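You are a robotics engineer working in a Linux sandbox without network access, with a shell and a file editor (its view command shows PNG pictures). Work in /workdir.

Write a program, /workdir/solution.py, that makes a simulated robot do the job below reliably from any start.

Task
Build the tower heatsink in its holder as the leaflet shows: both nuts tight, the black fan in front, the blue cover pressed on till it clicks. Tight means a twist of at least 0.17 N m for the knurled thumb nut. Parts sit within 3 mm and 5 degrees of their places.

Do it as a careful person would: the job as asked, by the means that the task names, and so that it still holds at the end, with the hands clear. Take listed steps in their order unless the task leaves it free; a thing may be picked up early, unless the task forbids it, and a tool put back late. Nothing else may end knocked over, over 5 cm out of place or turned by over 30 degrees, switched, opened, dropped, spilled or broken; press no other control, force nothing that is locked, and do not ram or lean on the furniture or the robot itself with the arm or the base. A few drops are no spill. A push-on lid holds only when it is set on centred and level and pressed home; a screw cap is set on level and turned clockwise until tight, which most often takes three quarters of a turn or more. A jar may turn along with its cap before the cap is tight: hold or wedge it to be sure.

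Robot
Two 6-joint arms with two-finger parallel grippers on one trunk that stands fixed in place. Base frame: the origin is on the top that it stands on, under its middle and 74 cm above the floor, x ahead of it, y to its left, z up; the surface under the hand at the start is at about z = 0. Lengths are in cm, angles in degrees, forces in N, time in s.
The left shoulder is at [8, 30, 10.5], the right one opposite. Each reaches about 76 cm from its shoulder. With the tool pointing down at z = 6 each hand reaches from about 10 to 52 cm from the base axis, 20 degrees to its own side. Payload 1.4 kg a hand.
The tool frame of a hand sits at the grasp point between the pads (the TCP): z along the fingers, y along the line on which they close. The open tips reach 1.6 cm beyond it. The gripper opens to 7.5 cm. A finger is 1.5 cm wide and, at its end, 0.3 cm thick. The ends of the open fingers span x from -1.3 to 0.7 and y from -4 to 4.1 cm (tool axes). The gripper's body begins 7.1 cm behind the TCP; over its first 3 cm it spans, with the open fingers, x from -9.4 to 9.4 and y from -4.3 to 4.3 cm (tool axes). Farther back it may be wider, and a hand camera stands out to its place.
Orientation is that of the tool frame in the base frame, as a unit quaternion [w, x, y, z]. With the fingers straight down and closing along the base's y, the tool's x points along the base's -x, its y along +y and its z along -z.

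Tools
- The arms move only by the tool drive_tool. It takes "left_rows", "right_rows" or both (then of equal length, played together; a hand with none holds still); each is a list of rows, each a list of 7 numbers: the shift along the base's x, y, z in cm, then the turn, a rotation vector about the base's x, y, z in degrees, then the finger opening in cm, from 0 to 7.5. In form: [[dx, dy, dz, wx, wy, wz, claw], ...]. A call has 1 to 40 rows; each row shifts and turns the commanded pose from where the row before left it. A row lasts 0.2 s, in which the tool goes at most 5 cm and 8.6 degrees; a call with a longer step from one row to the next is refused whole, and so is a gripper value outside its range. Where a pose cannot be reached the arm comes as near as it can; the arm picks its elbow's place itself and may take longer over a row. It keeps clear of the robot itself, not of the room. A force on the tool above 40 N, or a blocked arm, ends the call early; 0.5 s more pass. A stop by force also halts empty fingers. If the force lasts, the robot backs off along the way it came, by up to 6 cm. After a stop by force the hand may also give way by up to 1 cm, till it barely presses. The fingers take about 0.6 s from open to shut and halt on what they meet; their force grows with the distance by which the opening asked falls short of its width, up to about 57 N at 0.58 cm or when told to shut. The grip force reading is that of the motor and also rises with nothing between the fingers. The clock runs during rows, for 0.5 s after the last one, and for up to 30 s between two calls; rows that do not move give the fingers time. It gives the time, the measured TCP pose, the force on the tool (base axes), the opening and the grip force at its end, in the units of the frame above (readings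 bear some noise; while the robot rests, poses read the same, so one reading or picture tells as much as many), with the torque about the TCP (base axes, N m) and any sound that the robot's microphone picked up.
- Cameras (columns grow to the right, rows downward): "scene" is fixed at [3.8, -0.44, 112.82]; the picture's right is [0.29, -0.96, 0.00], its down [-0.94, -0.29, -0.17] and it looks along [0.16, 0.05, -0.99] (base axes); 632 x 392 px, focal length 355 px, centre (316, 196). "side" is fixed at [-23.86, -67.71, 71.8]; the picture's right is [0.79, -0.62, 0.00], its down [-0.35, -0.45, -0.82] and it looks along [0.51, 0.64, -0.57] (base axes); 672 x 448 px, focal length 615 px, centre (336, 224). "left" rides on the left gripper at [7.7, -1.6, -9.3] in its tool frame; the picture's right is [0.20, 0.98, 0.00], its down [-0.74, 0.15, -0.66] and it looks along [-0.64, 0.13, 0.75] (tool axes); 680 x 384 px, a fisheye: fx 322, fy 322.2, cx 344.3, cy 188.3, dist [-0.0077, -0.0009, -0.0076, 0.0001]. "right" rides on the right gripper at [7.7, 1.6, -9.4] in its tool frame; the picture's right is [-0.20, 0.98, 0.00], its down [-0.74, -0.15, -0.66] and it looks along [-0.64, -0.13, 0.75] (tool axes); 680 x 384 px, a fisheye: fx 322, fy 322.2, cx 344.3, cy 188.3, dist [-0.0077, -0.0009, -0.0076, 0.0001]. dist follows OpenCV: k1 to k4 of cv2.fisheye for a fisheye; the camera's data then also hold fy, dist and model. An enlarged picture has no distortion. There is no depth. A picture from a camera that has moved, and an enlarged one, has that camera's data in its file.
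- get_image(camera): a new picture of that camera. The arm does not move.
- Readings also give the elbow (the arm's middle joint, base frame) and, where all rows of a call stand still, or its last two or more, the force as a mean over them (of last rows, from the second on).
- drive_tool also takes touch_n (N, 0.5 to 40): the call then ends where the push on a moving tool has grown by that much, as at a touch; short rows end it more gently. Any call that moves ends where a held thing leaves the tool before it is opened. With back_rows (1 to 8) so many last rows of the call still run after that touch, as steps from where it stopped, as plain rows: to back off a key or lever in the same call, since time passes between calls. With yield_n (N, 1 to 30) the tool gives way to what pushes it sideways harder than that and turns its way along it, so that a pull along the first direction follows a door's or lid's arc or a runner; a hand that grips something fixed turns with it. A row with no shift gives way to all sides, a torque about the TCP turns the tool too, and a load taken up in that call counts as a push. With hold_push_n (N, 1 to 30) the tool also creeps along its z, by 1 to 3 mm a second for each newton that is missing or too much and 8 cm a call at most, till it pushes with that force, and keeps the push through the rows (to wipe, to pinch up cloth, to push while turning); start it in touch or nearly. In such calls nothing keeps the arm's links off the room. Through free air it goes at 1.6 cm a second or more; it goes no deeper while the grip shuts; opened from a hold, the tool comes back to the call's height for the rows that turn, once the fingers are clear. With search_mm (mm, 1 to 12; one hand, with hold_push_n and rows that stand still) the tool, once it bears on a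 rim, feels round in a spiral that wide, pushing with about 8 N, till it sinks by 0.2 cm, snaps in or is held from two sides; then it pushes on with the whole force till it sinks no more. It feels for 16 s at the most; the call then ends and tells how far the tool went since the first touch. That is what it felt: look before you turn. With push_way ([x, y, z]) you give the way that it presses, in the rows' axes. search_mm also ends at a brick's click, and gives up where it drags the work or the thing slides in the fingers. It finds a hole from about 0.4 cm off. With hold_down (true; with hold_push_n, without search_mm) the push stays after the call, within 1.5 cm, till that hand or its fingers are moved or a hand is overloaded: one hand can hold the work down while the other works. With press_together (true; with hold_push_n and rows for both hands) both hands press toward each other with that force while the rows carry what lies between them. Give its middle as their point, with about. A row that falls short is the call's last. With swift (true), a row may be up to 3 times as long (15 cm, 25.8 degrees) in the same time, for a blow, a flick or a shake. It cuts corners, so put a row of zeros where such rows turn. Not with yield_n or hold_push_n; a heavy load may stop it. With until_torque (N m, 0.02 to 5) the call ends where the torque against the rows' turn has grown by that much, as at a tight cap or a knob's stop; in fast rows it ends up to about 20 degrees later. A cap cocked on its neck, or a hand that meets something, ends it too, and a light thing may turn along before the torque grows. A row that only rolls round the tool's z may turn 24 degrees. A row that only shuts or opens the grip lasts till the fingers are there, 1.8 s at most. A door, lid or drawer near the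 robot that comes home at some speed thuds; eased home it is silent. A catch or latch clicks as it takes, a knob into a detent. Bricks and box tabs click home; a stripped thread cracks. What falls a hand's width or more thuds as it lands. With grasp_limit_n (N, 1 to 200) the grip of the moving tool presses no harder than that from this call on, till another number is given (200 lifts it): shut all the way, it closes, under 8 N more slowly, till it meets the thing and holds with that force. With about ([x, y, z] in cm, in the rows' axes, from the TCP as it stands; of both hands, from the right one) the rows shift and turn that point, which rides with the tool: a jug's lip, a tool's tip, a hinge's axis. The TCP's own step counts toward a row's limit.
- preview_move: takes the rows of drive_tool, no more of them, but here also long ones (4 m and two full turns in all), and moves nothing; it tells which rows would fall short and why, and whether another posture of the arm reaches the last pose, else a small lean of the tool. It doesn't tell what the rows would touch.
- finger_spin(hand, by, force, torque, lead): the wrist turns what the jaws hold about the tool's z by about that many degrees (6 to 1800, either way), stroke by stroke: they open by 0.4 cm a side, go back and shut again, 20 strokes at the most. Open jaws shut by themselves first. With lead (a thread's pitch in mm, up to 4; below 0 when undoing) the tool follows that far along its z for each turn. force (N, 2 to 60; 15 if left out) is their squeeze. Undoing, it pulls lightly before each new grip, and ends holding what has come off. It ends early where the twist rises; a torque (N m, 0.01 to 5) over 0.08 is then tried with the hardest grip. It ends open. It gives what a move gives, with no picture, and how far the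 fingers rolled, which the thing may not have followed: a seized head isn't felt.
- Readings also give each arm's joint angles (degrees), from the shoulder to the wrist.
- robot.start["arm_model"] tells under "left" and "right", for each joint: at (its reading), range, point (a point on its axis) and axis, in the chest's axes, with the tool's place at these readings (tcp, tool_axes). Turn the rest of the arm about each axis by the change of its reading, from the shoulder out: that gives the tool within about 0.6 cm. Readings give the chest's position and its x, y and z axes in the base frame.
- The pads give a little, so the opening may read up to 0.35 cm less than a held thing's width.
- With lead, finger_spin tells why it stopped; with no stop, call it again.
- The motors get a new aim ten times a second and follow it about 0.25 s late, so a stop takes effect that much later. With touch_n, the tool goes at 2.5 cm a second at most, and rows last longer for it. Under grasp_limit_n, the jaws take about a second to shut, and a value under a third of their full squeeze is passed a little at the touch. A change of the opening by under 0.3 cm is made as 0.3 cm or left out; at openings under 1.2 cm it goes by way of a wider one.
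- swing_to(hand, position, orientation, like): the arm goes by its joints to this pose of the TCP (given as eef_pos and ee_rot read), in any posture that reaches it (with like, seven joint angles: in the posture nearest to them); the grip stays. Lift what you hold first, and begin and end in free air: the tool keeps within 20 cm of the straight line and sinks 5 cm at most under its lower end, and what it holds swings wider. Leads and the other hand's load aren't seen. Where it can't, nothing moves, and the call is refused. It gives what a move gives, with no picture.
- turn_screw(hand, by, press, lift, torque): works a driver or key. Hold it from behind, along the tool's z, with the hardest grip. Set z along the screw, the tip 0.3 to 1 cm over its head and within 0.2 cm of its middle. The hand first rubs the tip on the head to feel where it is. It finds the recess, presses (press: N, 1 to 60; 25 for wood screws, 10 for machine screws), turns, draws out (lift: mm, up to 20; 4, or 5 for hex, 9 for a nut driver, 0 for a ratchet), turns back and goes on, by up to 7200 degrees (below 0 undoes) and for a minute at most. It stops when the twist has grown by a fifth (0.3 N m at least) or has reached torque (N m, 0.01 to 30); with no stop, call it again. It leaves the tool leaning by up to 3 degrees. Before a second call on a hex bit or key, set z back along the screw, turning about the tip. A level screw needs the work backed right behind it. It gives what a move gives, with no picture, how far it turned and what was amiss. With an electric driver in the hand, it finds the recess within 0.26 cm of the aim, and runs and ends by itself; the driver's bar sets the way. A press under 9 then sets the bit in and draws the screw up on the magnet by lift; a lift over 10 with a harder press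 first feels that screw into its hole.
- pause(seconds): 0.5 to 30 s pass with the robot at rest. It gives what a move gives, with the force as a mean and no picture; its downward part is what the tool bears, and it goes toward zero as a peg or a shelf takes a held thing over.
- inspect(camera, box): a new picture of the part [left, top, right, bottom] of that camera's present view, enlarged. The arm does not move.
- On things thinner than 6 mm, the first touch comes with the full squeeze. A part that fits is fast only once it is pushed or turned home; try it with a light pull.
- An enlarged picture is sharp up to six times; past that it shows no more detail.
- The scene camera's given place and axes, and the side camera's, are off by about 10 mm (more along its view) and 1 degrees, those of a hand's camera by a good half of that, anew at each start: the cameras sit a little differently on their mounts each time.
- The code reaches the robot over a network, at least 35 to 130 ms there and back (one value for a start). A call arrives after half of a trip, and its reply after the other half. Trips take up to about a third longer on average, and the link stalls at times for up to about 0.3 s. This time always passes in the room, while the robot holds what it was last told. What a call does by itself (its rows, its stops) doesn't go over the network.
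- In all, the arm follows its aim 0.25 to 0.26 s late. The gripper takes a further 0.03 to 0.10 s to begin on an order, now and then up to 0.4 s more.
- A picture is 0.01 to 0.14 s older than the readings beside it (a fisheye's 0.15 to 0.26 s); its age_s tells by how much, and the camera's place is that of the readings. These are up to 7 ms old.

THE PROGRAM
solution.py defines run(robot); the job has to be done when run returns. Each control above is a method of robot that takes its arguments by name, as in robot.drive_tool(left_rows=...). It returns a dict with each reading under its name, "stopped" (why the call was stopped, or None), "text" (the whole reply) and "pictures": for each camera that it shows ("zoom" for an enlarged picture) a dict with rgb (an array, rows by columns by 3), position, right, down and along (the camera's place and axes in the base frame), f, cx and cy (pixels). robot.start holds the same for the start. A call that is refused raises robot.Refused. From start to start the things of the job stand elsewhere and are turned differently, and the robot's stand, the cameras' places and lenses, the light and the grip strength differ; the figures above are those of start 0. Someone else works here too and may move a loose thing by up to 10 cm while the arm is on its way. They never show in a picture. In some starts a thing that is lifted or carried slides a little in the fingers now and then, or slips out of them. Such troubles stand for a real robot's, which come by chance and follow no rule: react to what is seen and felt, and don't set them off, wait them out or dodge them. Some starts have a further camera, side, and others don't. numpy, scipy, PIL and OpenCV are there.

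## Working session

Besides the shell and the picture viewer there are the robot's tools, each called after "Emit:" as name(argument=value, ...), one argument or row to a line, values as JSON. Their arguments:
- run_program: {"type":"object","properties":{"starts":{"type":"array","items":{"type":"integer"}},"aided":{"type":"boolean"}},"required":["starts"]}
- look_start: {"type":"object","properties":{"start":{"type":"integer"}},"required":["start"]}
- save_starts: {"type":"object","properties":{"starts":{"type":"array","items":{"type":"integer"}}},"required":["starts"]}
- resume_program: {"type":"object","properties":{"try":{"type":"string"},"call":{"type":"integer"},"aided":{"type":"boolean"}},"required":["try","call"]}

Start 0 reads:
t: 0.0
left_eef_pos: [30.65, 29.73, 14.17]
left_ee_rot: [-0.001, -0.002, 1.0, -0.003]
left_wrist_force: [-0.3, -0.6, -0.8]
left_ft_torque: [0.02, 0.02, 0.01]
left_opening: 7.5
left_finger_force: 0.0
left_joint angles: [0.3, 4.2, 0.0, 96.4, 79.5, 89.7, 0.5]
left_elbow: [9.89, 30.0, 36.81]
right_eef_pos: [39.72, -29.77, 13.16]
right_ee_rot: [-0.001, -0.001, 1.0, 0.002]
right_wrist_force: [-0.6, -0.6, -0.9]
right_ft_torque: [-0.02, -0.01, -0.02]
right_opening: 7.5
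right_finger_force: 0.0
right_joint angles: [0.3, 24.9, 0.0, 72.7, 82.6, 89.8, 0.2]
right_elbow: [19.1, -29.88, 34.5]
chest position: [-0.01, -0.01, 10.5]
chest axes: [[1.0, 0.0, 0.0], [0.0, 1.0, 0.0], [0.0, 0.0, 1.0]]
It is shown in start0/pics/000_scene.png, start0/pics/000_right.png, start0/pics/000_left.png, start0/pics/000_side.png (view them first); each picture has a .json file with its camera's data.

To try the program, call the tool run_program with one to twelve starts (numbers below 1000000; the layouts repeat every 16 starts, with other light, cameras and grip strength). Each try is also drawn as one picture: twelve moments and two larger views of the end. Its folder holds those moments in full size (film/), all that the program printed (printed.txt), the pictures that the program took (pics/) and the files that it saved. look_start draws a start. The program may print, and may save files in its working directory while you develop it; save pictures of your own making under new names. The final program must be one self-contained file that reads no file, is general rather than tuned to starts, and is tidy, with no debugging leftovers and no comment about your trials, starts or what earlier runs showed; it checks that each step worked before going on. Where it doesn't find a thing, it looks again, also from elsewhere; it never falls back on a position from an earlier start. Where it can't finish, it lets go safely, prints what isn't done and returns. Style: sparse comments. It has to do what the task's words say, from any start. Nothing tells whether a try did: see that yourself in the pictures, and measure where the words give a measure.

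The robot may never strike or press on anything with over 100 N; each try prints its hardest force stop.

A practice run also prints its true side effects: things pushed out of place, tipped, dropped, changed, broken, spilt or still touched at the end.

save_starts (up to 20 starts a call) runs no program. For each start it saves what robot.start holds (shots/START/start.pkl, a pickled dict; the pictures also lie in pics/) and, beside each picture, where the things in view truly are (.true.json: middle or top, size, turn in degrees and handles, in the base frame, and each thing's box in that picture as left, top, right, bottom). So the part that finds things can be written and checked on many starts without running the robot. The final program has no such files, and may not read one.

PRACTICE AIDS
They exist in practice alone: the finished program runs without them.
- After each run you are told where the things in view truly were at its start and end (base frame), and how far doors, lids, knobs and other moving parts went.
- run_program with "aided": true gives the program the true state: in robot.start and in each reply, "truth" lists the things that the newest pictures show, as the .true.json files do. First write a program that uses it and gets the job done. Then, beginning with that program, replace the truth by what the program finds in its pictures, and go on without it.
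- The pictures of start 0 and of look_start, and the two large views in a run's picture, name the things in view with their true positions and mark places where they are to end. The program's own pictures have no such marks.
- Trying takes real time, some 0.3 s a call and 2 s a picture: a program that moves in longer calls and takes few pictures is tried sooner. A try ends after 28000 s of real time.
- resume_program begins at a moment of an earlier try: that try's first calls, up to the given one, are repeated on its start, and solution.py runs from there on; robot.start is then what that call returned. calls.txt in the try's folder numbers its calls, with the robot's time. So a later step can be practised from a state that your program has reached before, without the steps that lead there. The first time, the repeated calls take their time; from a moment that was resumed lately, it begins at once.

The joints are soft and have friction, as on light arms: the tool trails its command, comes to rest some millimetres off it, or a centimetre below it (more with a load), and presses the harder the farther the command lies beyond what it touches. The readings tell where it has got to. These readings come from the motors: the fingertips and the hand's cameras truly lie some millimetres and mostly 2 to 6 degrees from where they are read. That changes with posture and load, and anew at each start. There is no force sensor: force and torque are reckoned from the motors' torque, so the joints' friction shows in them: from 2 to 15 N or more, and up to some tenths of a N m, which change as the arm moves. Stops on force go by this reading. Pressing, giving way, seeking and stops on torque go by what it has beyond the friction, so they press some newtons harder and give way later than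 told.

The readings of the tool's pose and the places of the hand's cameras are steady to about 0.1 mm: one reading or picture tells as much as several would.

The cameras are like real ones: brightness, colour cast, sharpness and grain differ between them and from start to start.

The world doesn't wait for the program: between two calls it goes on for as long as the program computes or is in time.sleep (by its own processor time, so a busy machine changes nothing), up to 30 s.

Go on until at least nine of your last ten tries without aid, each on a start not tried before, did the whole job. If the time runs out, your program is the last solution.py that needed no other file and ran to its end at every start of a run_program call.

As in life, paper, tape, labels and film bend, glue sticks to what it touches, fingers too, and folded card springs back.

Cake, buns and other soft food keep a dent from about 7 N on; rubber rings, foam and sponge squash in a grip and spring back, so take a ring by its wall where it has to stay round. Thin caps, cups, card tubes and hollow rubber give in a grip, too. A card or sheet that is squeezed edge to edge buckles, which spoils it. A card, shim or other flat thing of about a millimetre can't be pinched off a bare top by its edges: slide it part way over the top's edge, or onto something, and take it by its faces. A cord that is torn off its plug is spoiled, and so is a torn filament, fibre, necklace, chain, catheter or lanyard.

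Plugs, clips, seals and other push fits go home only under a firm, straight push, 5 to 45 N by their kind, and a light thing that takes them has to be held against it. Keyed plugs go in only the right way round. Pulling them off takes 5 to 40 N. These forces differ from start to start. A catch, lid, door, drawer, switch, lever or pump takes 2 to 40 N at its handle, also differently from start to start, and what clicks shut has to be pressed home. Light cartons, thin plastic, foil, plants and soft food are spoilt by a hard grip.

```bash
cd /workdir; ls -laR . | head -50; cat start0/pics/*.json | head -150
```

```text
.:
total 16
drwxr-xr-x  4 agent agent 4096 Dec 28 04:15 .
drwxr-xr-x 22 root  root  4096 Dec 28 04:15 ..
drwxr-xr-x  2 agent agent 4096 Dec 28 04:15 pics
drwxr-xr-x  3 agent agent 4096 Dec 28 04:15 start0

./pics:
total 8
drwxr-xr-x 2 agent agent 4096 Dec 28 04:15 .
drwxr-xr-x 4 agent agent 4096 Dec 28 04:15 ..

./start0:
total 12
drwxr-xr-x 3 agent agent 4096 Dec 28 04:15 .
drwxr-xr-x 4 agent agent 4096 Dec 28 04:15 ..
drwxr-xr-x 2 agent agent 4096 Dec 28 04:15 pics

./start0/pics:
total 1580
drwxr-xr-x 2 agent agent   4096 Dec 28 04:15 .
drwxr-xr-x 3 agent agent   4096 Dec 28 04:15 ..
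-rw-r--r-- 1 agent agent    273 Jan  1  1970 000_left.json
-rw-r--r-- 1 agent agent 399071 Jan  1  1970 000_left.png
-rw-r--r-- 1 agent agent    274 Jan  1  1970 000_right.json
-rw-r--r-- 1 agent agent 331162 Jan  1  1970 000_right.png
-rw-r--r-- 1 agent agent    193 Jan  1  1970 000_scene.json
-rw-r--r-- 1 agent agent 383583 Jan  1  1970 000_scene.png
-rw-r--r-- 1 agent agent    195 Jan  1  1970 000_side.json
-rw-r--r-- 1 agent agent 473088 Jan  1  1970 000_side.png
{"position": [22.92, 28.07, 23.45], "right": [-0.2064, 0.9784, -0.0046], "down": [0.7401, 0.1592, 0.6535], "along": [0.6401, 0.1315, -0.757], "f": 322.0, "cx": 344.3, "cy": 188.3, "fy": 322.2, "dist": [-0.0077, -0.0009, -0.0076, 0.0001], "model": "fisheye", "age_s": 0.227}{"position": [31.98, -28.21, 22.52], "right": [0.201, 0.9796, 0.0023], "down": [0.7411, -0.1537, 0.6536], "along": [0.6406, -0.1296, -0.7569], "f": 322.0, "cx": 344.3, "cy": 188.3, "fy": 322.2, "dist": [-0.0077, -0.0009, -0.0076, 0.0001], "model": "fisheye", "age_s": 0.215}{"position": [3.8, -0.44, 112.82], "right": [0.2902, -0.957, 0.0], "down": [-0.9437, -0.2862, -0.1657], "along": [0.1586, 0.0481, -0.9862], "f": 355.0, "cx": 316.0, "cy": 196.0, "age_s": 0.061}{"position": [-23.86, -67.71, 71.8], "right": [0.7867, -0.6173, 0.0], "down": [-0.354, -0.4511, -0.8193], "along": [0.5057, 0.6445, -0.5734], "f": 615.4, "cx": 336.0, "cy": 224.0, "age_s": 0.061}
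```

View /workdir/start0/pics/000_scene.png

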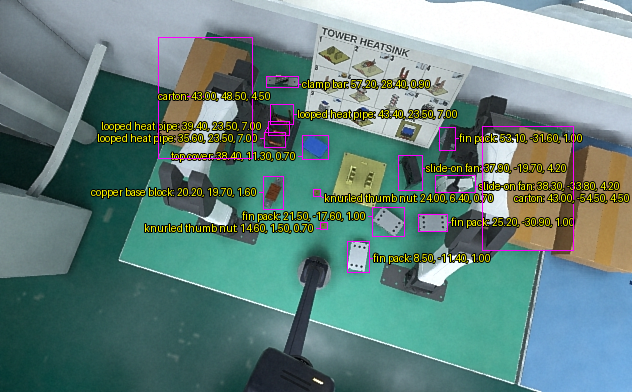

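View /workdir/start0/pics/000_side.png

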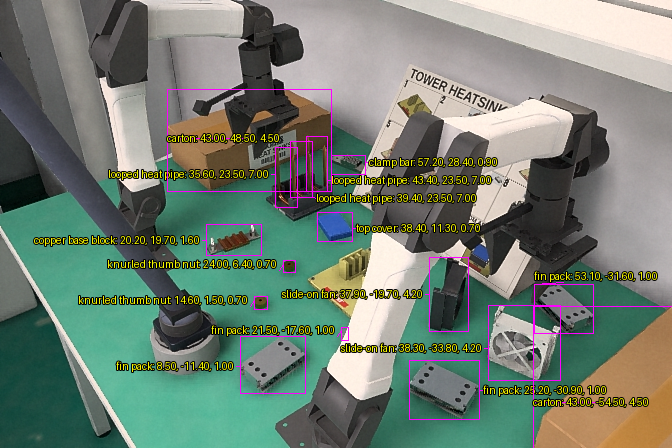

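View /workdir/start0/pics/000_left.png

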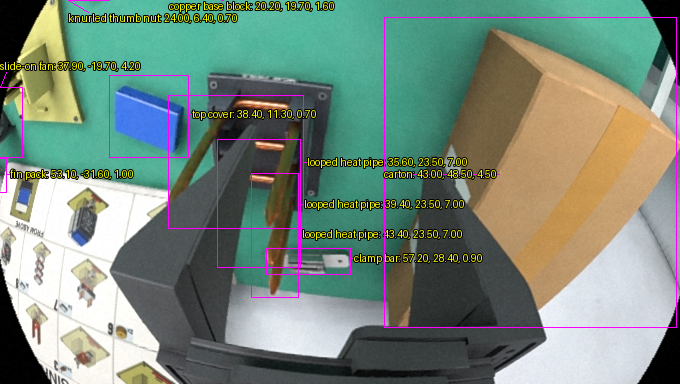

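View /workdir/start0/pics/000_right.png

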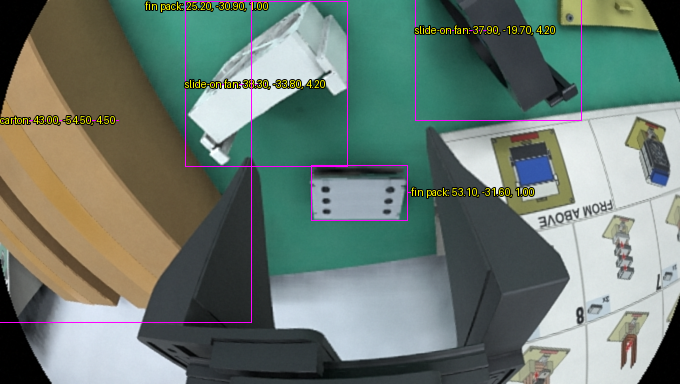

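Emit:
save_starts(
  starts=[0,1,2,3,4,5,6,7,8,9,10,11,12,13,14,15],
)

```text
shots/0: start.pkl, pics/000_scene.true.json, pics/000_right.true.json, pics/000_left.true.json, pics/000_side.true.json
shots/1: start.pkl, pics/000_scene.true.json, pics/000_right.true.json, pics/000_left.true.json, pics/000_side.true.json
shots/2: start.pkl, pics/000_scene.true.json, pics/000_right.true.json, pics/000_left.true.json, pics/000_side.true.json
shots/3: start.pkl, pics/000_scene.true.json, pics/000_right.true.json, pics/000_left.true.json, pics/000_side.true.json
shots/4: start.pkl, pics/000_scene.true.json, pics/000_right.true.json, pics/000_left.true.json, pics/000_side.true.json
shots/5: start.pkl, pics/000_scene.true.json, pics/000_right.true.json, pics/000_left.true.json, pics/000_side.true.json
shots/6: start.pkl, pics/000_scene.true.json, pics/000_right.true.json, pics/000_left.true.json, pics/000_side.true.json
shots/7: start.pkl, pics/000_scene.true.json, pics/000_right.true.json, pics/000_left.true.json, pics/000_side.true.json
shots/8: start.pkl, pics/000_scene.true.json, pics/000_right.true.json, pics/000_left.true.json, pics/000_side.true.json
shots/9: start.pkl, pics/000_scene.true.json, pics/000_right.true.json, pics/000_left.true.json, pics/000_side.true.json
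shots/10: start.pkl, pics/000_scene.true.json, pics/000_right.true.json, pics/000_left.true.json, pics/000_side.true.json
shots/11: start.pkl, pics/000_scene.true.json, pics/000_right.true.json, pics/000_left.true.json, pics/000_side.true.json
shots/12: start.pkl, pics/000_scene.true.json, pics/000_right.true.json, pics/000_left.true.json, pics/000_side.true.json
shots/13: start.pkl, pics/000_scene.true.json, pics/000_right.true.json, pics/000_left.true.json, pics/000_side.true.json
shots/14: start.pkl, pics/000_scene.true.json, pics/000_right.true.json, pics/000_left.true.json, pics/000_side.true.json
shots/15: start.pkl, pics/000_scene.true.json, pics/000_right.true.json, pics/000_left.true.json, pics/000_side.true.json
```

```bash
cd /workdir; nproc; free -g; python3 -c "import sys,numpy,scipy,cv2,PIL;print(sys.version,numpy.__version__,scipy.__version__,cv2.__version__,PIL.__version__)"; pip list 2>/dev/null | head -80
```

```text
2
               total        used        free      shared  buff/cache   available
Mem:               3           0           3           0           0           3
Swap:              0           0           0
3.13.15 (main, Aug  5 2026, 12:25:43) [GCC 15.3.0] 2.3.5 1.16.1 4.12.0 12.3.0
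```

```bash
cd /workdir; ls -R shots/0 shots/1; cat shots/0/pics/000_scene.true.json; echo; python3 -c "
import pickle
s=pickle.load(open('shots/0/start.pkl','rb'))
for k,v in s.items():
    if k=='pictures':
        for c,p in v.items(): print(c,{a:(b if a!='rgb' else b.shape) for a,b in p.items()})
    else: print(k,':',v)
"; for i in $(seq 0 15); do ls shots/$i/pics | grep -c side.png; done
```

```text
shots/0:
pics
start.pkl

shots/0/pics:
000_left.json
000_left.png
000_left.true.json
000_right.json
000_right.png
000_right.true.json
000_scene.json
000_scene.png
000_scene.true.json
000_side.json
000_side.png
000_side.true.json

shots/1:
pics
start.pkl

shots/1/pics:
000_left.json
000_left.png
000_left.true.json
000_right.json
000_right.png
000_right.true.json
000_scene.json
000_scene.png
000_scene.true.json
000_side.json
000_side.png
000_side.true.json
{"time_s": 0.0, "things": [{"name": "copper base block", "centre": [20.2, 19.7, 1.6], "size": [3.6, 10.4, 3.1], "yaw": 83.0, "tilt": 0, "foot_top_z": [0.0, 3.1], "box": [263, 176, 283, 209]}, {"name": "looped heat pipe", "centre": [35.6, 23.5, 7.0], "size": [6.8, 0.8, 12.5], "yaw": -90.0, "tilt": 1, "foot_top_z": [0.7, 13.2], "box": [264, 132, 285, 147]}, {"name": "looped heat pipe", "centre": [39.4, 23.5, 7.0], "size": [6.8, 0.8, 12.5], "yaw": -90.0, "tilt": 1, "foot_top_z": [0.7, 13.2], "box": [268, 121, 289, 135]}, {"name": "looped heat pipe", "centre": [43.4, 23.5, 7.0], "size": [6.8, 0.8, 12.5], "yaw": -90.0, "tilt": 1, "foot_top_z": [0.7, 13.2], "box": [270, 104, 293, 124]}, {"name": "clamp bar", "centre": [57.2, 28.4, 0.9], "size": [2.8, 10.6, 1.8], "yaw": -167.0, "tilt": 0, "foot_top_z": [0.0, 1.8], "box": [266, 76, 298, 87]}, {"name": "fin pack", "centre": [25.2, -30.9, 1.0], "size": [8.4, 5.2, 2.0], "yaw": 106.0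, "tilt": 0, "foot_top_z": [0.0, 2.0], "box": [418, 214, 447, 231]}, {"name": "fin pack", "centre": [8.5, -11.4, 1.0], "size": [8.4, 5.2, 2.0], "yaw": 6.0, "tilt": 0, "foot_top_z": [0.0, 2.0], "box": [347, 241, 369, 272]}, {"name": "fin pack", "centre": [53.1, -31.6, 1.0], "size": [8.4, 5.2, 2.0], "yaw": -105.0, "tilt": 0, "foot_top_z": [0.0, 2.0], "box": [439, 127, 455, 150]}, {"name": "fin pack", "centre": [21.5, -17.6, 1.0], "size": [8.4, 5.2, 2.0], "yaw": -111.0, "tilt": 0, "foot_top_z": [0.0, 2.0], "box": [372, 207, 404, 236]}, {"name": "slide-on fan", "centre": [37.9, -19.7, 4.2], "size": [9.0, 3.7, 8.3], "yaw": 29.0, "tilt": 0, "foot_top_z": [0.0, 8.3], "box": [398, 155, 422, 190]}, {"name": "slide-on fan", "centre": [38.3, -33.8, 4.2], "size": [9.0, 3.7, 8.3], "yaw": -71.0, "tilt": 0, "foot_top_z": [0.0, 8.3], "box": [435, 175, 475, 192]}, {"name": "knurled thumb nut", "centre": [14.6, 1.5, 0.7], "size": [2.2, 2.2, 1.3], "yaw": 15.0, "tilt": 0, "foot_top_z": [0.0, 1.3], "box": [320, 222, 327, 229]}, {"name": "knurled thumb nut", "centre": [24.0, 6.4, 0.7], "size": [2.2, 2.2, 1.3], "yaw": -154.0, "tilt": 0, "foot_top_z": [0.0, 1.3], "box": [313, 189, 320, 196]}, {"name": "top cover", "centre": [38.4, 11.3, 0.7], "size": [7.2, 4.8, 1.4], "yaw": -107.0, "tilt": 0, "foot_top_z": [0.0, 1.4], "box": [302, 135, 328, 159]}, {"name": "carton", "centre": [43.0, 48.5, 4.5], "size": [34.0, 18.0, 9.0], "yaw": 0.0, "tilt": 0, "foot_top_z": [0.0, 9.0], "box": [158, 37, 252, 158]}, {"name": "carton", "centre": [43.0, -54.5, 4.5], "size": [34.0, 18.0, 9.0], "yaw": 0.0, "tilt": 0, "foot_top_z": [0.0, 9.0], "box": [482, 126, 573, 250]}]}
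stopped : None
text : t: 0.0
left_eef_pos: [30.65, 29.73, 14.17]
left_ee_rot: [-0.001, -0.002, 1.0, -0.003]
left_wrist_force: [-0.3, -0.6, -0.8]
left_ft_torque: [0.02, 0.02, 0.01]
left_opening: 7.5
left_finger_force: 0.0
left_joint angles: [0.3, 4.2, 0.0, 96.4, 79.5, 89.7, 0.5]
left_elbow: [9.89, 30.0, 36.81]
right_eef_pos: [39.72, -29.77, 13.16]
right_ee_rot: [-0.001, -0.001, 1.0, 0.002]
right_wrist_force: [-0.6, -0.6, -0.9]
right_ft_torque: [-0.02, -0.01, -0.02]
right_opening: 7.5
right_finger_force: 0.0
right_joint angles: [0.3, 24.9, 0.0, 72.7, 82.6, 89.8, 0.2]
right_elbow: [19.1, -29.88, 34.5]
chest position: [-0.01, -0.01, 10.5]
chest axes: [[1.0, 0.0, 0.0], [0.0, 1.0, 0.0], [0.0, 0.0, 1.0]]
t : 0.0
left_eef_pos : [30.65, 29.73, 14.17]
left_ee_rot : [-0.001, -0.002, 1.0, -0.003]
left_wrist_force : [-0.3, -0.6, -0.8]
left_ft_torque : [0.02, 0.02, 0.01]
left_opening : 7.5
left_finger_force : 0.0
left_joint angles : [0.3, 4.2, 0.0, 96.4, 79.5, 89.7, 0.5]
left_elbow : [9.89, 30.0, 36.81]
right_eef_pos : [39.72, -29.77, 13.16]
right_ee_rot : [-0.001, -0.001, 1.0, 0.002]
right_wrist_force : [-0.6, -0.6, -0.9]
right_ft_torque : [-0.02, -0.01, -0.02]
right_opening : 7.5
right_finger_force : 0.0
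right_joint angles : [0.3, 24.9, 0.0, 72.7, 82.6, 89.8, 0.2]
right_elbow : [19.1, -29.88, 34.5]
chest position : [-0.01, -0.01, 10.5]
chest axes : [[1.0, 0.0, 0.0], [0.0, 1.0, 0.0], [0.0, 0.0, 1.0]]
scene {'position': array([  3.8 ,  -0.44, 112.82]), 'right': array([ 0.2902, -0.957 ,  0.    ]), 'down': array([-0.9437, -0.2862, -0.1657]), 'along': array([ 0.1586,  0.0481, -0.9862]), 'f': 355.0, 'cx': 316.0, 'cy': 196.0, 'age_s': 0.061, 'rgb': (392, 632, 3)}
right {'position': array([ 31.98, -28.21,  22.52]), 'right': array([0.201 , 0.9796, 0.0023]), 'down': array([ 0.7411, -0.1537,  0.6536]), 'along': array([ 0.6406, -0.1296, -0.7569]), 'f': 322.0, 'cx': 344.3, 'cy': 188.3, 'fy': 322.2, 'dist': array([-0.0077, -0.0009, -0.0076,  0.0001]), 'model': 'fisheye', 'age_s': 0.215, 'rgb': (384, 680, 3)}
left {'position': array([22.92, 28.07, 23.45]), 'right': array([-0.2064,  0.9784, -0.0046]), 'down': array([0.7401, 0.1592, 0.6535]), 'along': array([ 0.6401,  0.1315, -0.757 ]), 'f': 322.0, 'cx': 344.3, 'cy': 188.3, 'fy': 322.2, 'dist': array([-0.0077, -0.0009, -0.0076,  0.0001]), 'model': 'fisheye', 'age_s': 0.227, 'rgb': (384, 680, 3)}
side {'position': array([-23.86, -67.71,  71.8 ]), 'right': array([ 0.7867, -0.6173,  0.    ]), 'down': array([-0.354 , -0.4511, -0.8193]), 'along': array([ 0.5057,  0.6445, -0.5734]), 'f': 615.4, 'cx': 336.0, 'cy': 224.0, 'age_s': 0.061, 'rgb': (448, 672, 3)}
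arm_model : {'left': {'at': [0.34, 4.2, 0.0, 96.41, 79.52, 89.73, 0.52], 'range': [[-148.0, 173.0], [-88.0, 118.0], [0.0, 0.0], [2.0, 175.0], [-88.0, 88.0], [2.0, 178.0], [-118.0, 118.0]], 'point': [[6.0, 30.0, -4.09], [8.0, 29.99, 0.0], [8.0, 29.99, 0.0], [9.93, 29.97, 26.33], [35.12, 29.82, 27.72], [39.05, 29.8, 20.31], [35.09, 29.81, 16.79]], 'axis': [[0.0, 0.0, -1.0], [0.006, 1.0, 0.0], [0.0, 0.0, 0.0], [0.006, 1.0, 0.0], [0.006, 1.0, 0.0], [1.0, -0.006, -0.0022], [0.0022, 0.0046, 1.0]], 'slides': [False, False, False, False, False, False, False], 'tcp': [30.66, 29.74, 3.7], 'tool_axes': [[-1.0, -0.0032, 0.0022], [-0.0032, 1.0, -0.0046], [-0.0022, -0.0046, -1.0]]}, 'right': {'at': [0.25, 24.87, 0.0, 72.69, 82.58, 89.78, 0.16], 'range': [[-148.0, 173.0], [-88.0, 118.0], [0.0, 0.0], [2.0, 175.0], [-88.0, 88.0], [2.0, 178.0], [-118.0, 118.0]], 'point': [[6.0, -30.0, -4.09], [8.0, -29.99, 0.0], [8.0, -29.99, 0.0], [19.1, -29.94, 23.96], [44.18, -29.83, 26.68], [48.11, -29.81, 19.27], [44.15, -29.82, 15.75]], 'axis': [[0.0, 0.0, 1.0], [-0.0044, 1.0, 0.0], [0.0, 0.0, 0.0], [-0.0044, 1.0, 0.0], [-0.0044, 1.0, 0.0], [-1.0, -0.0044, 0.0025], [-0.0025, 0.0039, -1.0]], 'slides': [False, False, False, False, False, False, False], 'tcp': [39.72, -29.77, 2.66], 'tool_axes': [[-1.0, -0.0016, 0.0025], [-0.0016, 1.0, 0.0039], [-0.0025, 0.0039, -1.0]]}}
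1
1
1
1
1
1
1
1
1
1
1
1
1
1
1
1
```

```bash
cd /workdir; mkdir -p v; cat > tools.py <<'E'
import pickle, json, numpy as np, cv2
def load(i): return pickle.load(open(f'/workdir/shots/{i}/start.pkl','rb'))
def truth(i,c='scene'): return json.load(open(f'/workdir/shots/{i}/pics/000_{c}.true.json'))['things']
def save(name,rgb): cv2.imwrite(name,np.ascontiguousarray(rgb[...,::-1]))
def grid(ims,n):
    h=max(i.shape[0] for i in ims); w=max(i.shape[1] for i in ims)
    ims=[np.pad(i,((0,h-i.shape[0]),(0,w-i.shape[1]),(0,0))) for i in ims]
    while len(ims)%n: ims.append(np.zeros_like(ims[0]))
    return np.vstack([np.hstack(ims[k:k+n]) for k in range(0,len(ims),n)])
E
python3 -c "
from tools import *
save('v/g0.png',grid([load(i)['pictures']['scene']['rgb'] for i in range(0,8)],2))
save('v/g1.png',grid([load(i)['pictures']['scene']['rgb'] for i in range(8,16)],2))
for i in range(16):
    s=load(i);print(i,s['left_eef_pos'],s['right_eef_pos'],s['chest position'],s['pictures']['scene']['position'],s['pictures']['scene']['f'],s['pictures']['left']['f'],s['pictures']['left']['rgb'].shape, list(s['pictures']))
"
```

```text
0 [30.65, 29.73, 14.17] [39.72, -29.77, 13.16] [-0.01, -0.01, 10.5] [  3.8   -0.44 112.82] 355.0 322.0 (384, 680, 3) ['scene', 'right', 'left', 'side']
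1 [39.8, 29.76, 13.16] [39.82, -29.74, 13.08] [0.0, -0.01, 10.5] [  8.34  10.68 107.34] 444.2 322.0 (384, 680, 3) ['scene', 'right', 'left', 'side']
2 [30.59, 29.73, 13.17] [39.87, -29.76, 13.08] [-0.01, 0.01, 10.49] [-13.76  -3.09 110.03] 538.5 322.0 (384, 680, 3) ['scene', 'right', 'left', 'side']
3 [39.74, 29.71, 13.27] [39.81, -29.76, 13.1] [0.01, 0.02, 10.49] [ -6.68  -6.86 141.17] 538.5 322.0 (384, 680, 3) ['scene', 'right', 'left', 'side']
4 [39.94, 29.76, 11.6] [39.77, -29.79, 13.1] [0.0, 0.01, 10.51] [-11.55  30.69 142.57] 538.5 322.0 (384, 680, 3) ['scene', 'right', 'left', 'side']
5 [39.83, 29.76, 13.18] [39.74, -29.74, 13.12] [-0.01, -0.0, 10.5] [ 49.46  -7.54 111.27] 447.4 322.0 (384, 680, 3) ['scene', 'right', 'left', 'side']
6 [39.83, 29.79, 13.37] [39.85, -29.79, 13.1] [-0.0, -0.01, 10.51] [ -9.11 -12.09 138.72] 538.5 322.0 (384, 680, 3) ['scene', 'right', 'left', 'side']
7 [39.98, 29.72, 11.69] [39.87, -29.81, 13.11] [-0.01, -0.0, 10.51] [  5.53   9.23 111.1 ] 503.2 322.0 (384, 680, 3) ['scene', 'right', 'left', 'side']
8 [39.95, 29.78, 12.06] [39.88, -29.76, 13.08] [0.02, 0.01, 10.5] [  0.7   19.88 103.97] 423.8 322.0 (384, 680, 3) ['scene', 'right', 'left', 'side']
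9 [39.87, 29.73, 13.17] [39.82, -29.76, 13.08] [0.01, 0.0, 10.5] [ 11.8    1.67 104.15] 384.9 322.0 (384, 680, 3) ['scene', 'right', 'left', 'side']
10 [39.92, 29.72, 11.85] [39.94, -29.75, 13.06] [0.0, 0.01, 10.51] [  7.37 -21.29 107.55] 383.9 322.0 (384, 680, 3) ['scene', 'right', 'left', 'side']
11 [39.9, 29.79, 12.13] [39.98, -29.76, 13.04] [-0.01, 0.01, 10.48] [  6.18 -15.39 106.23] 456.9 322.0 (384, 680, 3) ['scene', 'right', 'left', 'side']
12 [39.95, 29.72, 12.14] [39.96, -29.7, 13.07] [0.01, -0.01, 10.49] [  2.73 -12.86 108.87] 486.2 322.0 (384, 680, 3) ['scene', 'right', 'left', 'side']
13 [39.95, 29.74, 12.16] [39.72, -29.73, 13.16] [0.0, -0.0, 10.5] [  6.79  -3.4  114.44] 405.4 322.0 (384, 680, 3) ['scene', 'right', 'left', 'side']
14 [30.63, 29.73, 14.2] [39.71, -29.76, 13.15] [0.01, 0.0, 10.51] [ 28.16   2.32 110.18] 425.4 322.0 (384, 680, 3) ['scene', 'right', 'left', 'side']
15 [39.85, 29.76, 13.46] [39.73, -29.74, 13.19] [-0.01, 0.01, 10.49] [  9.86 -10.84 109.49] 416.6 322.0 (384, 680, 3) ['scene', 'right', 'left', 'side']
```

View /workdir/v/g0.png

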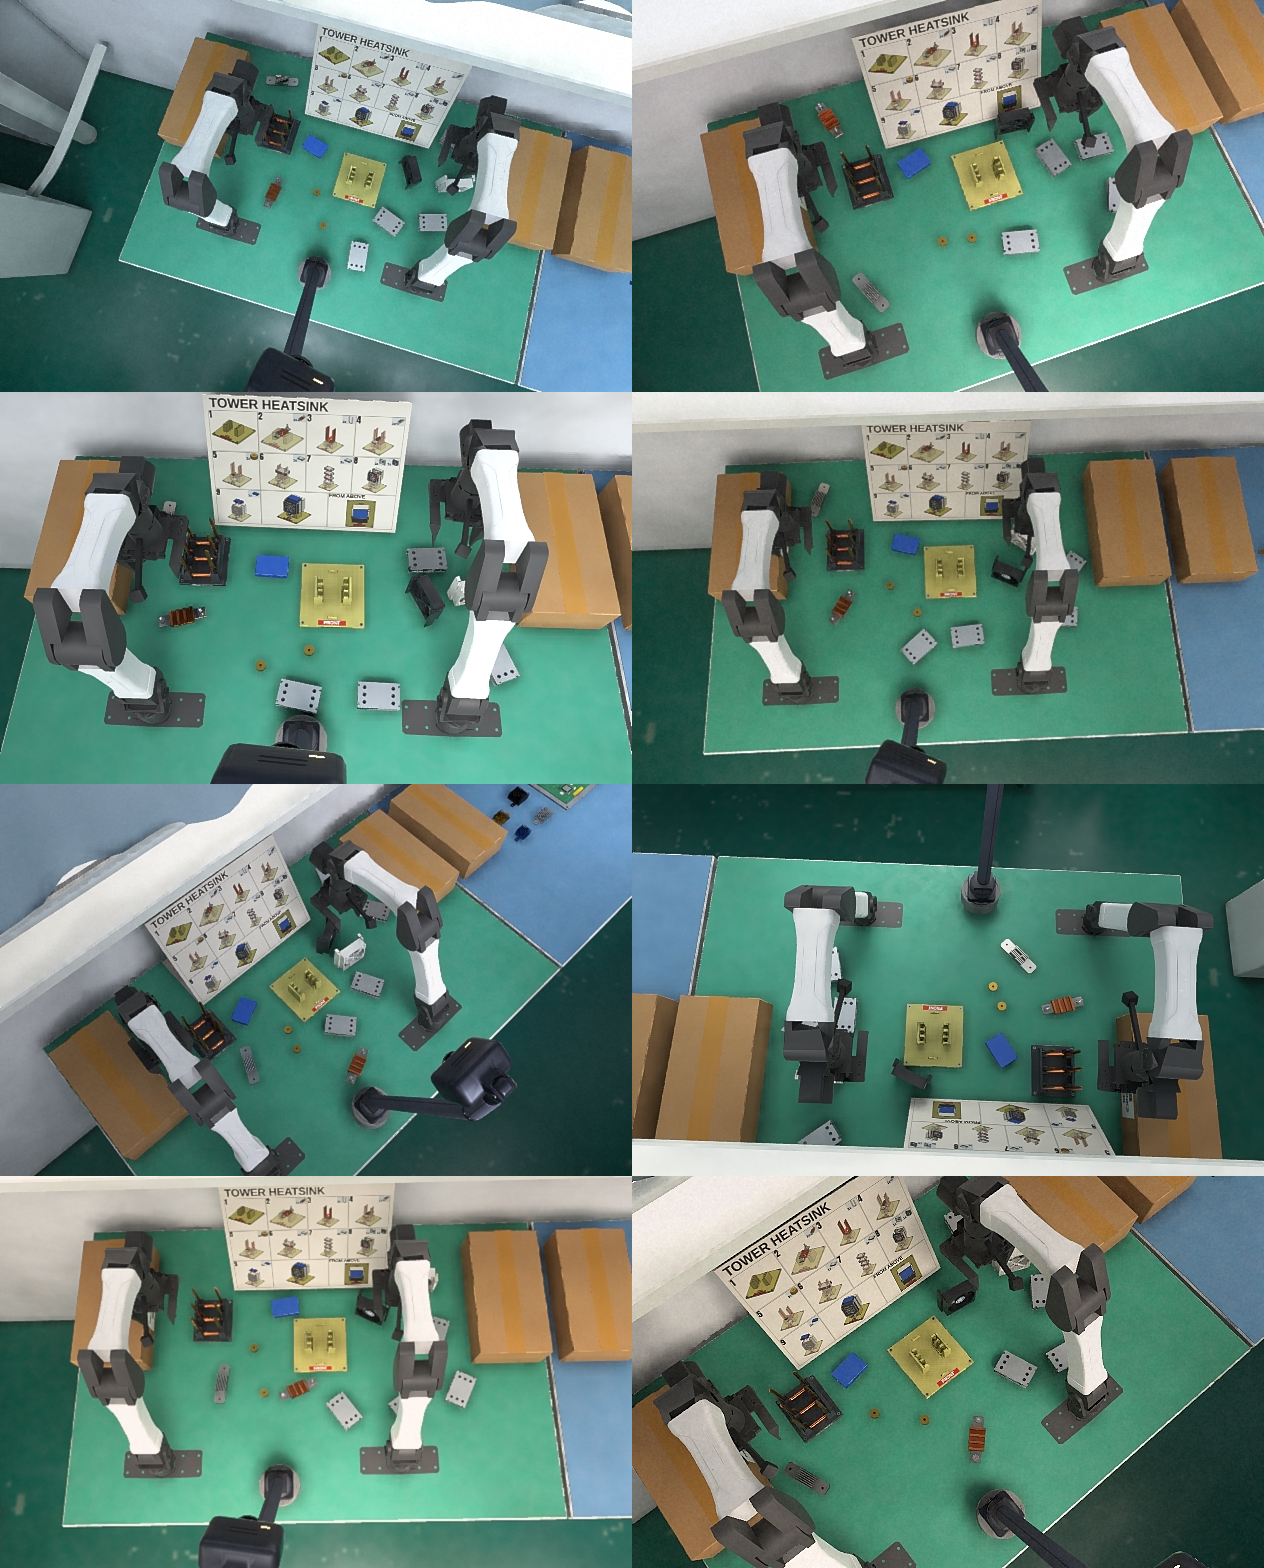

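View /workdir/v/g1.png

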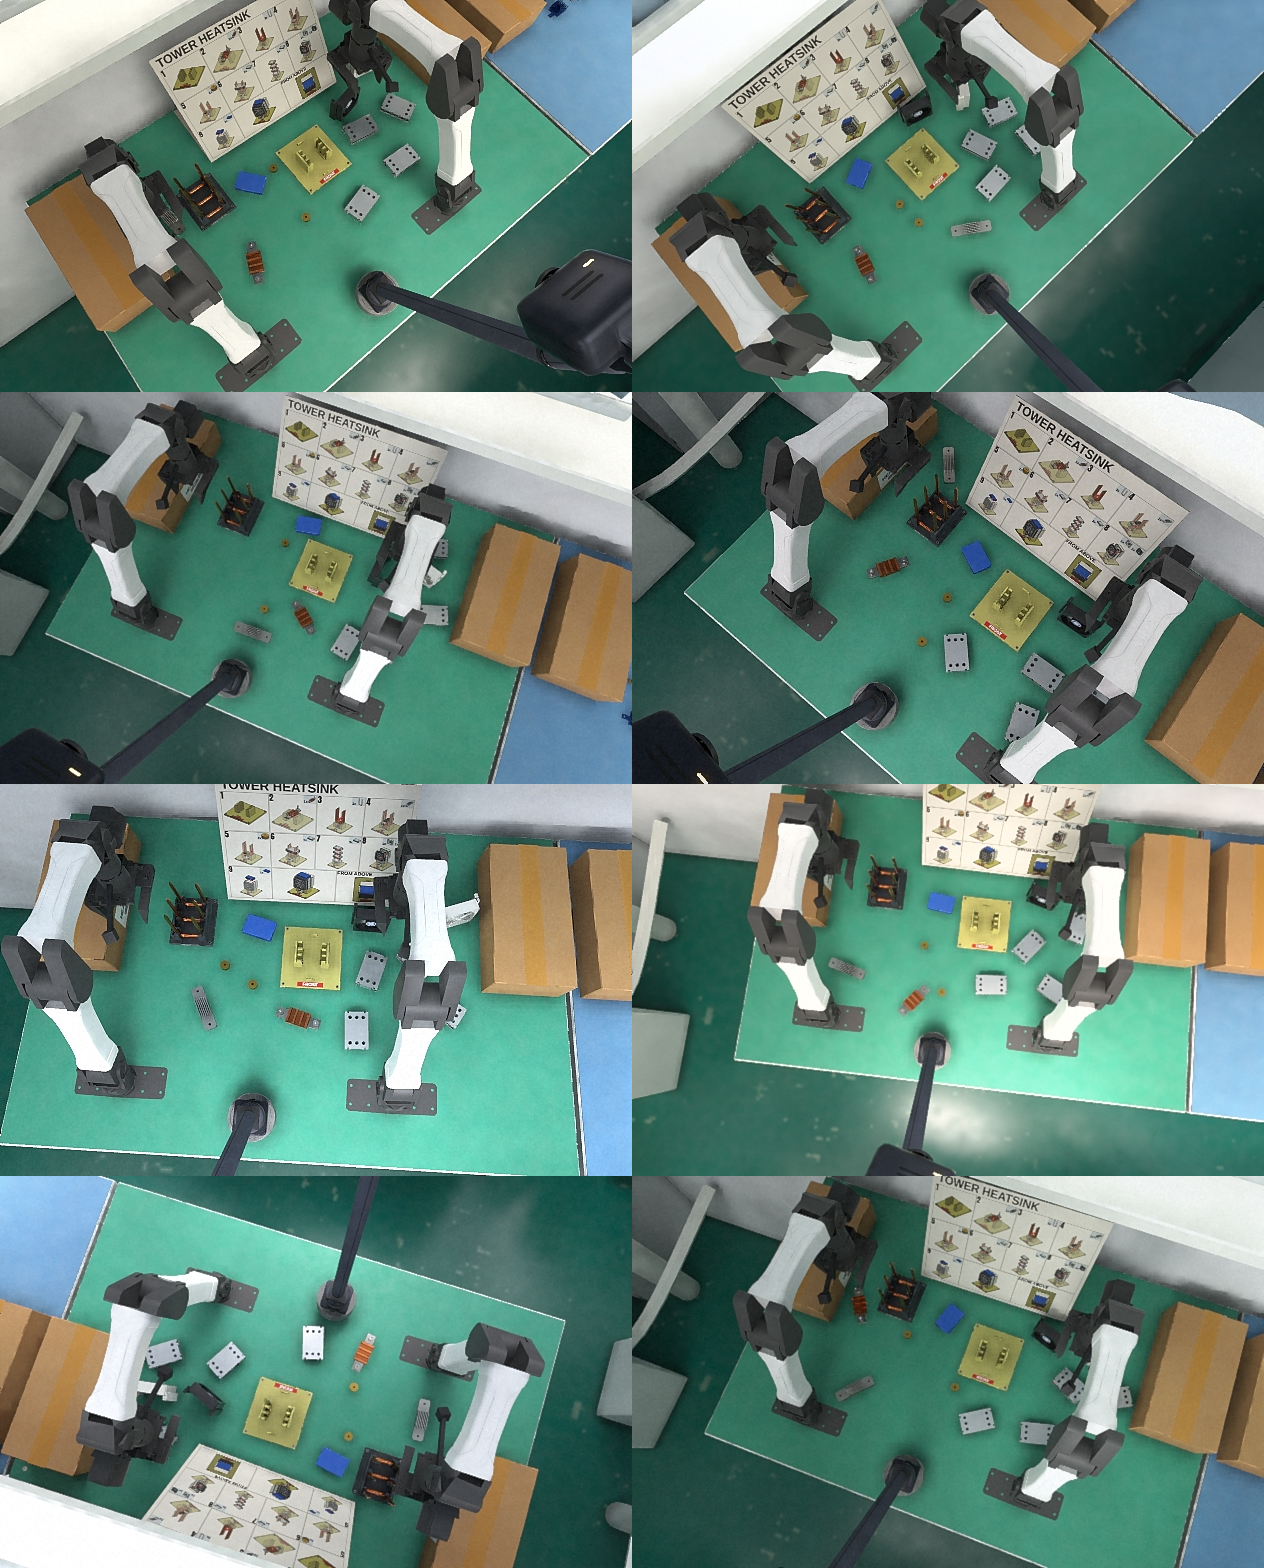

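```bash
cd /workdir; cat > solution.py <<'E'
import cv2, numpy as np
def run(robot):
    def z(cam,box,name):
        r=robot.inspect(camera=cam,box=box)
        p=r['pictures']['zoom']
        print(name,p['rgb'].shape,{k:v for k,v in p.items() if k!='rgb'})
        cv2.imwrite(name+'.png',np.ascontiguousarray(p['rgb'][...,::-1]))
    z('scene',[200,0,415,145],'leaf')
    z('scene',[200,10,310,75],'leaf_a')
    z('scene',[305,10,415,75],'leaf_b')
    z('scene',[200,55,310,110],'leaf_c')
    z('scene',[305,55,415,110],'leaf_d')
    z('scene',[200,90,310,145],'leaf_e')
    z('scene',[305,90,415,145],'leaf_f')
    z('scene',[280,165,385,240],'holder')
    z('scene',[150,130,255,240],'rack')
    z('side',[0,0,672,448],'side')
    print(robot.get_image(camera='left')['text'])
    print(robot.pause(seconds=0.5)['text'])
E
```

```text
(no output)
```

Emit:
run_program(
  starts=[2],
  aided=true,
)

```text
start 2: the program ran to its end; ended at 3 s after 12 calls; force stops 0; side effects: none; picture: runs/002_start2/film.png
truly, at the start (base frame, cm): copper base block middle [25.8, 27.1, 1.6], turned 16.0 degrees; looped heat pipe middle [35.6, 23.5, 7.0], turned -90.0 degrees; looped heat pipe middle [39.4, 23.5, 7.0], turned -90.0 degrees; looped heat pipe middle [43.4, 23.5, 7.0], turned -90.0 degrees; clamp bar middle [49.4, 33.8, 0.9], turned 85.0 degrees; fin pack middle [17.7, -40.2, 1.0], turned -158.0 degrees; fin pack middle [9.2, 0.9, 1.0], turned 80.0 degrees; fin pack middle [41.0, -26.6, 1.0], turned 94.0 degrees; fin pack middle [9.8, -15.2, 1.0], turned 89.0 degrees; slide-on fan middle [30.0, -25.1, 4.2], turned 26.0 degrees; slide-on fan middle [33.2, -35.7, 4.2], turned -74.0 degrees; knurled thumb nut middle [15.4, 9.2, 0.7], turned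 -71.0 degrees; knurled thumb nut middle [19.0, -0.8, 0.7], turned -61.0 degrees; top cover middle [38.4, 8.2, 0.7], turned -92.0 degrees; carton middle [43.0, 48.5, 4.5], turned 0.0 degrees; carton middle [43.0, -54.5, 4.5], turned 0.0 degrees
truly, at the end (base frame, cm): copper base block middle [25.8, 27.1, 1.6], turned 16.0 degrees; looped heat pipe middle [35.6, 23.5, 7.0], turned -90.0 degrees; looped heat pipe middle [39.4, 23.5, 7.0], turned -90.0 degrees; looped heat pipe middle [43.4, 23.5, 7.0], turned -90.0 degrees; clamp bar middle [49.4, 33.8, 0.9], turned 85.0 degrees; fin pack middle [17.7, -40.2, 1.0], turned -158.0 degrees; fin pack middle [9.2, 0.9, 1.0], turned 80.0 degrees; fin pack middle [41.0, -26.6, 1.0], turned 94.0 degrees; fin pack middle [9.8, -15.2, 1.0], turned 89.0 degrees; slide-on fan middle [30.0, -25.1, 4.2], turned 26.0 degrees; slide-on fan middle [33.2, -35.7, 4.2], turned -74.0 degrees; knurled thumb nut middle [15.4, 9.2, 0.7], turned -71.0 degrees; knurled thumb nut middle [19.0, -0.8, 0.7], turned -61.0 degrees; top cover middle [38.4, 8.2, 0.7], turned -92.0 degrees; carton middle [43.0, 48.5, 4.5], turned 0.0 degrees; carton middle [43.0, -54.5, 4.5], turned 0.0 degrees
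-13.76,  -3.09, 110.03]), 'right': array([ 0.0185, -0.9998,  0.    ]), 'down': array([-0.9157, -0.0169, -0.4016]), 'along': array([ 0.4015,  0.0074, -0.9158]), 'f': 3094.0, 'cx': 666.5, 'cy': 848.1, 'age_s': 0.03}
leaf_d (392, 632, 3) {'position': array([-13.76,  -3.09, 110.03]), 'right': array([ 0.0185, -0.9998,  0.    ]), 'down': array([-0.9157, -0.0169, -0.4016]), 'along': array([ 0.4015,  0.0074, -0.9158]), 'f': 3094.0, 'cx': 63.2, 'cy': 848.1, 'age_s': 0.023}
leaf_e (392, 632, 3) {'position': array([-13.76,  -3.09, 110.03]), 'right': array([ 0.0185, -0.9998,  0.    ]), 'down': array([-0.9157, -0.0169, -0.4016]), 'along': array([ 0.4015,  0.0074, -0.9158]), 'f': 3094.0, 'cx': 666.5, 'cy': 647.0, 'age_s': 0.019}
leaf_f (392, 632, 3) {'position': array([-13.76,  -3.09, 110.03]), 'right': array([ 0.0185, -0.9998,  0.    ]), 'down': array([-0.9157, -0.0169, -0.4016]), 'along': array([ 0.4015,  0.0074, -0.9158]), 'f': 3094.0, 'cx': 63.2, 'cy': 647.0, 'age_s': 0.026}
holder (392, 632, 3) {'position': array([-13.76,  -3.09, 110.03]), 'right': array([ 0.0185, -0.9998,  0.    ]), 'down': array([-0.9157, -0.0169, -0.4016]), 'along': array([ 0.4015,  0.0074, -0.9158]), 'f': 2814.6, 'cx': 229.8, 'cy': 162.0, 'age_s': 0.032}
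rack (392, 632, 3) {'position': array([-13.76,  -3.09, 110.03]), 'right': array([ 0.0185, -0.9998,  0.    ]), 'down': array([-0.9157, -0.0169, -0.4016]), 'along': array([ 0.4015,  0.0074, -0.9158]), 'f': 1919.0, 'cx': 720.5, 'cy': 235.2, 'age_s': 0.038}
side (448, 672, 3) {'position': array([-25.72, -86.6 , 111.6 ]), 'right': array([ 0.885 , -0.4656,  0.    ]), 'down': array([-0.3379, -0.6422, -0.688 ]), 'along': array([ 0.3203,  0.6089, -0.7257]), 'f': 615.4, 'cx': 336.0, 'cy': 224.0, 'age_s': 0.018}
taken
t: 2.7
left_eef_pos: [30.58, 29.73, 13.17]
left_ee_rot: [-0.003, -0.003, 1.0, -0.003]
left_wrist_force: [-0.5, 0.3, 0.0]
left_mean force: [0.1, 0.2, 0.01]
left_ft_torque: [0.02, 0.02, -0.01]
left_opening: 7.51
left_finger_force: 0.1
left_joint angles: [0.3, 4.1, 0.0, 98.9, 77.3, 89.7, 0.6]
left_elbow: [9.9, 30.0, 36.8]
right_eef_pos: [39.88, -29.76, 13.08]
right_ee_rot: [0.003, 0.003, 1.0, 0.003]
right_wrist_force: [0.0, -0.1, 0.2]
right_mean force: [0.2, -0.12, -0.16]
right_ft_torque: [0.02, -0.01, 0.0]
right_opening: 7.51
right_finger_force: 0.1
right_joint angles: [0.2, 24.8, 0.0, 72.9, 82.0, 89.7, 0.5]
right_elbow: [19.09, -29.89, 34.51]
chest position: [-0.01, 0.01, 10.49]
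chest axes: [[1.0, 0.0, 0.0], [0.0, 1.0, 0.0], [0.0, 0.0, 1.0]]
```

```bash
cd /workdir; ls -R runs/002_start2 | head -60; cat runs/002_start2/calls.txt; python3 -c "
from tools import *
d='runs/002_start2/'
import glob
f=lambda n: cv2.imread(glob.glob(d+'**/'+n+'.png',recursive=True)[0])[...,::-1]
save('v/g0.png',grid([f('leaf_'+c) for c in 'abcdef'],2))
save('v/g1.png',grid([f(c) for c in ['leaf','holder','rack','side']],2))
"
```

```text
runs/002_start2:
calls.txt
film
film.png
holder.png
leaf.png
leaf_a.png
leaf_b.png
leaf_c.png
leaf_d.png
leaf_e.png
leaf_f.png
pics
printed.txt
rack.png
side.png
solution.py

runs/002_start2/film:
00_0s.png
01_0s.png
02_0s.png
03_0s.png
04_0s.png
05_0s.png
06_3s.png
07_3s.png
08_3s.png
09_3s.png
10_3s.png
11_3s.png

runs/002_start2/pics:
000_left.json
000_left.png
000_right.json
000_right.png
000_scene.json
000_scene.png
000_side.json
000_side.png
001_zoom.json
001_zoom.png
002_zoom.json
002_zoom.png
003_zoom.json
003_zoom.png
004_zoom.json
004_zoom.png
005_zoom.json
005_zoom.png
006_zoom.json
006_zoom.png
007_zoom.json
007_zoom.png
008_zoom.json
008_zoom.png
009_zoom.json
009_zoom.png
010_zoom.json
1 0.1 s inspect
2 0.2 s inspect
3 0.4 s inspect
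4 0.5 s inspect
5 0.7 s inspect
6 0.8 s inspect
7 0.9 s inspect
8 1.1 s inspect
9 1.2 s inspect
10 1.4 s inspect
11 1.5 s get_image
12 2.7 s pause
```

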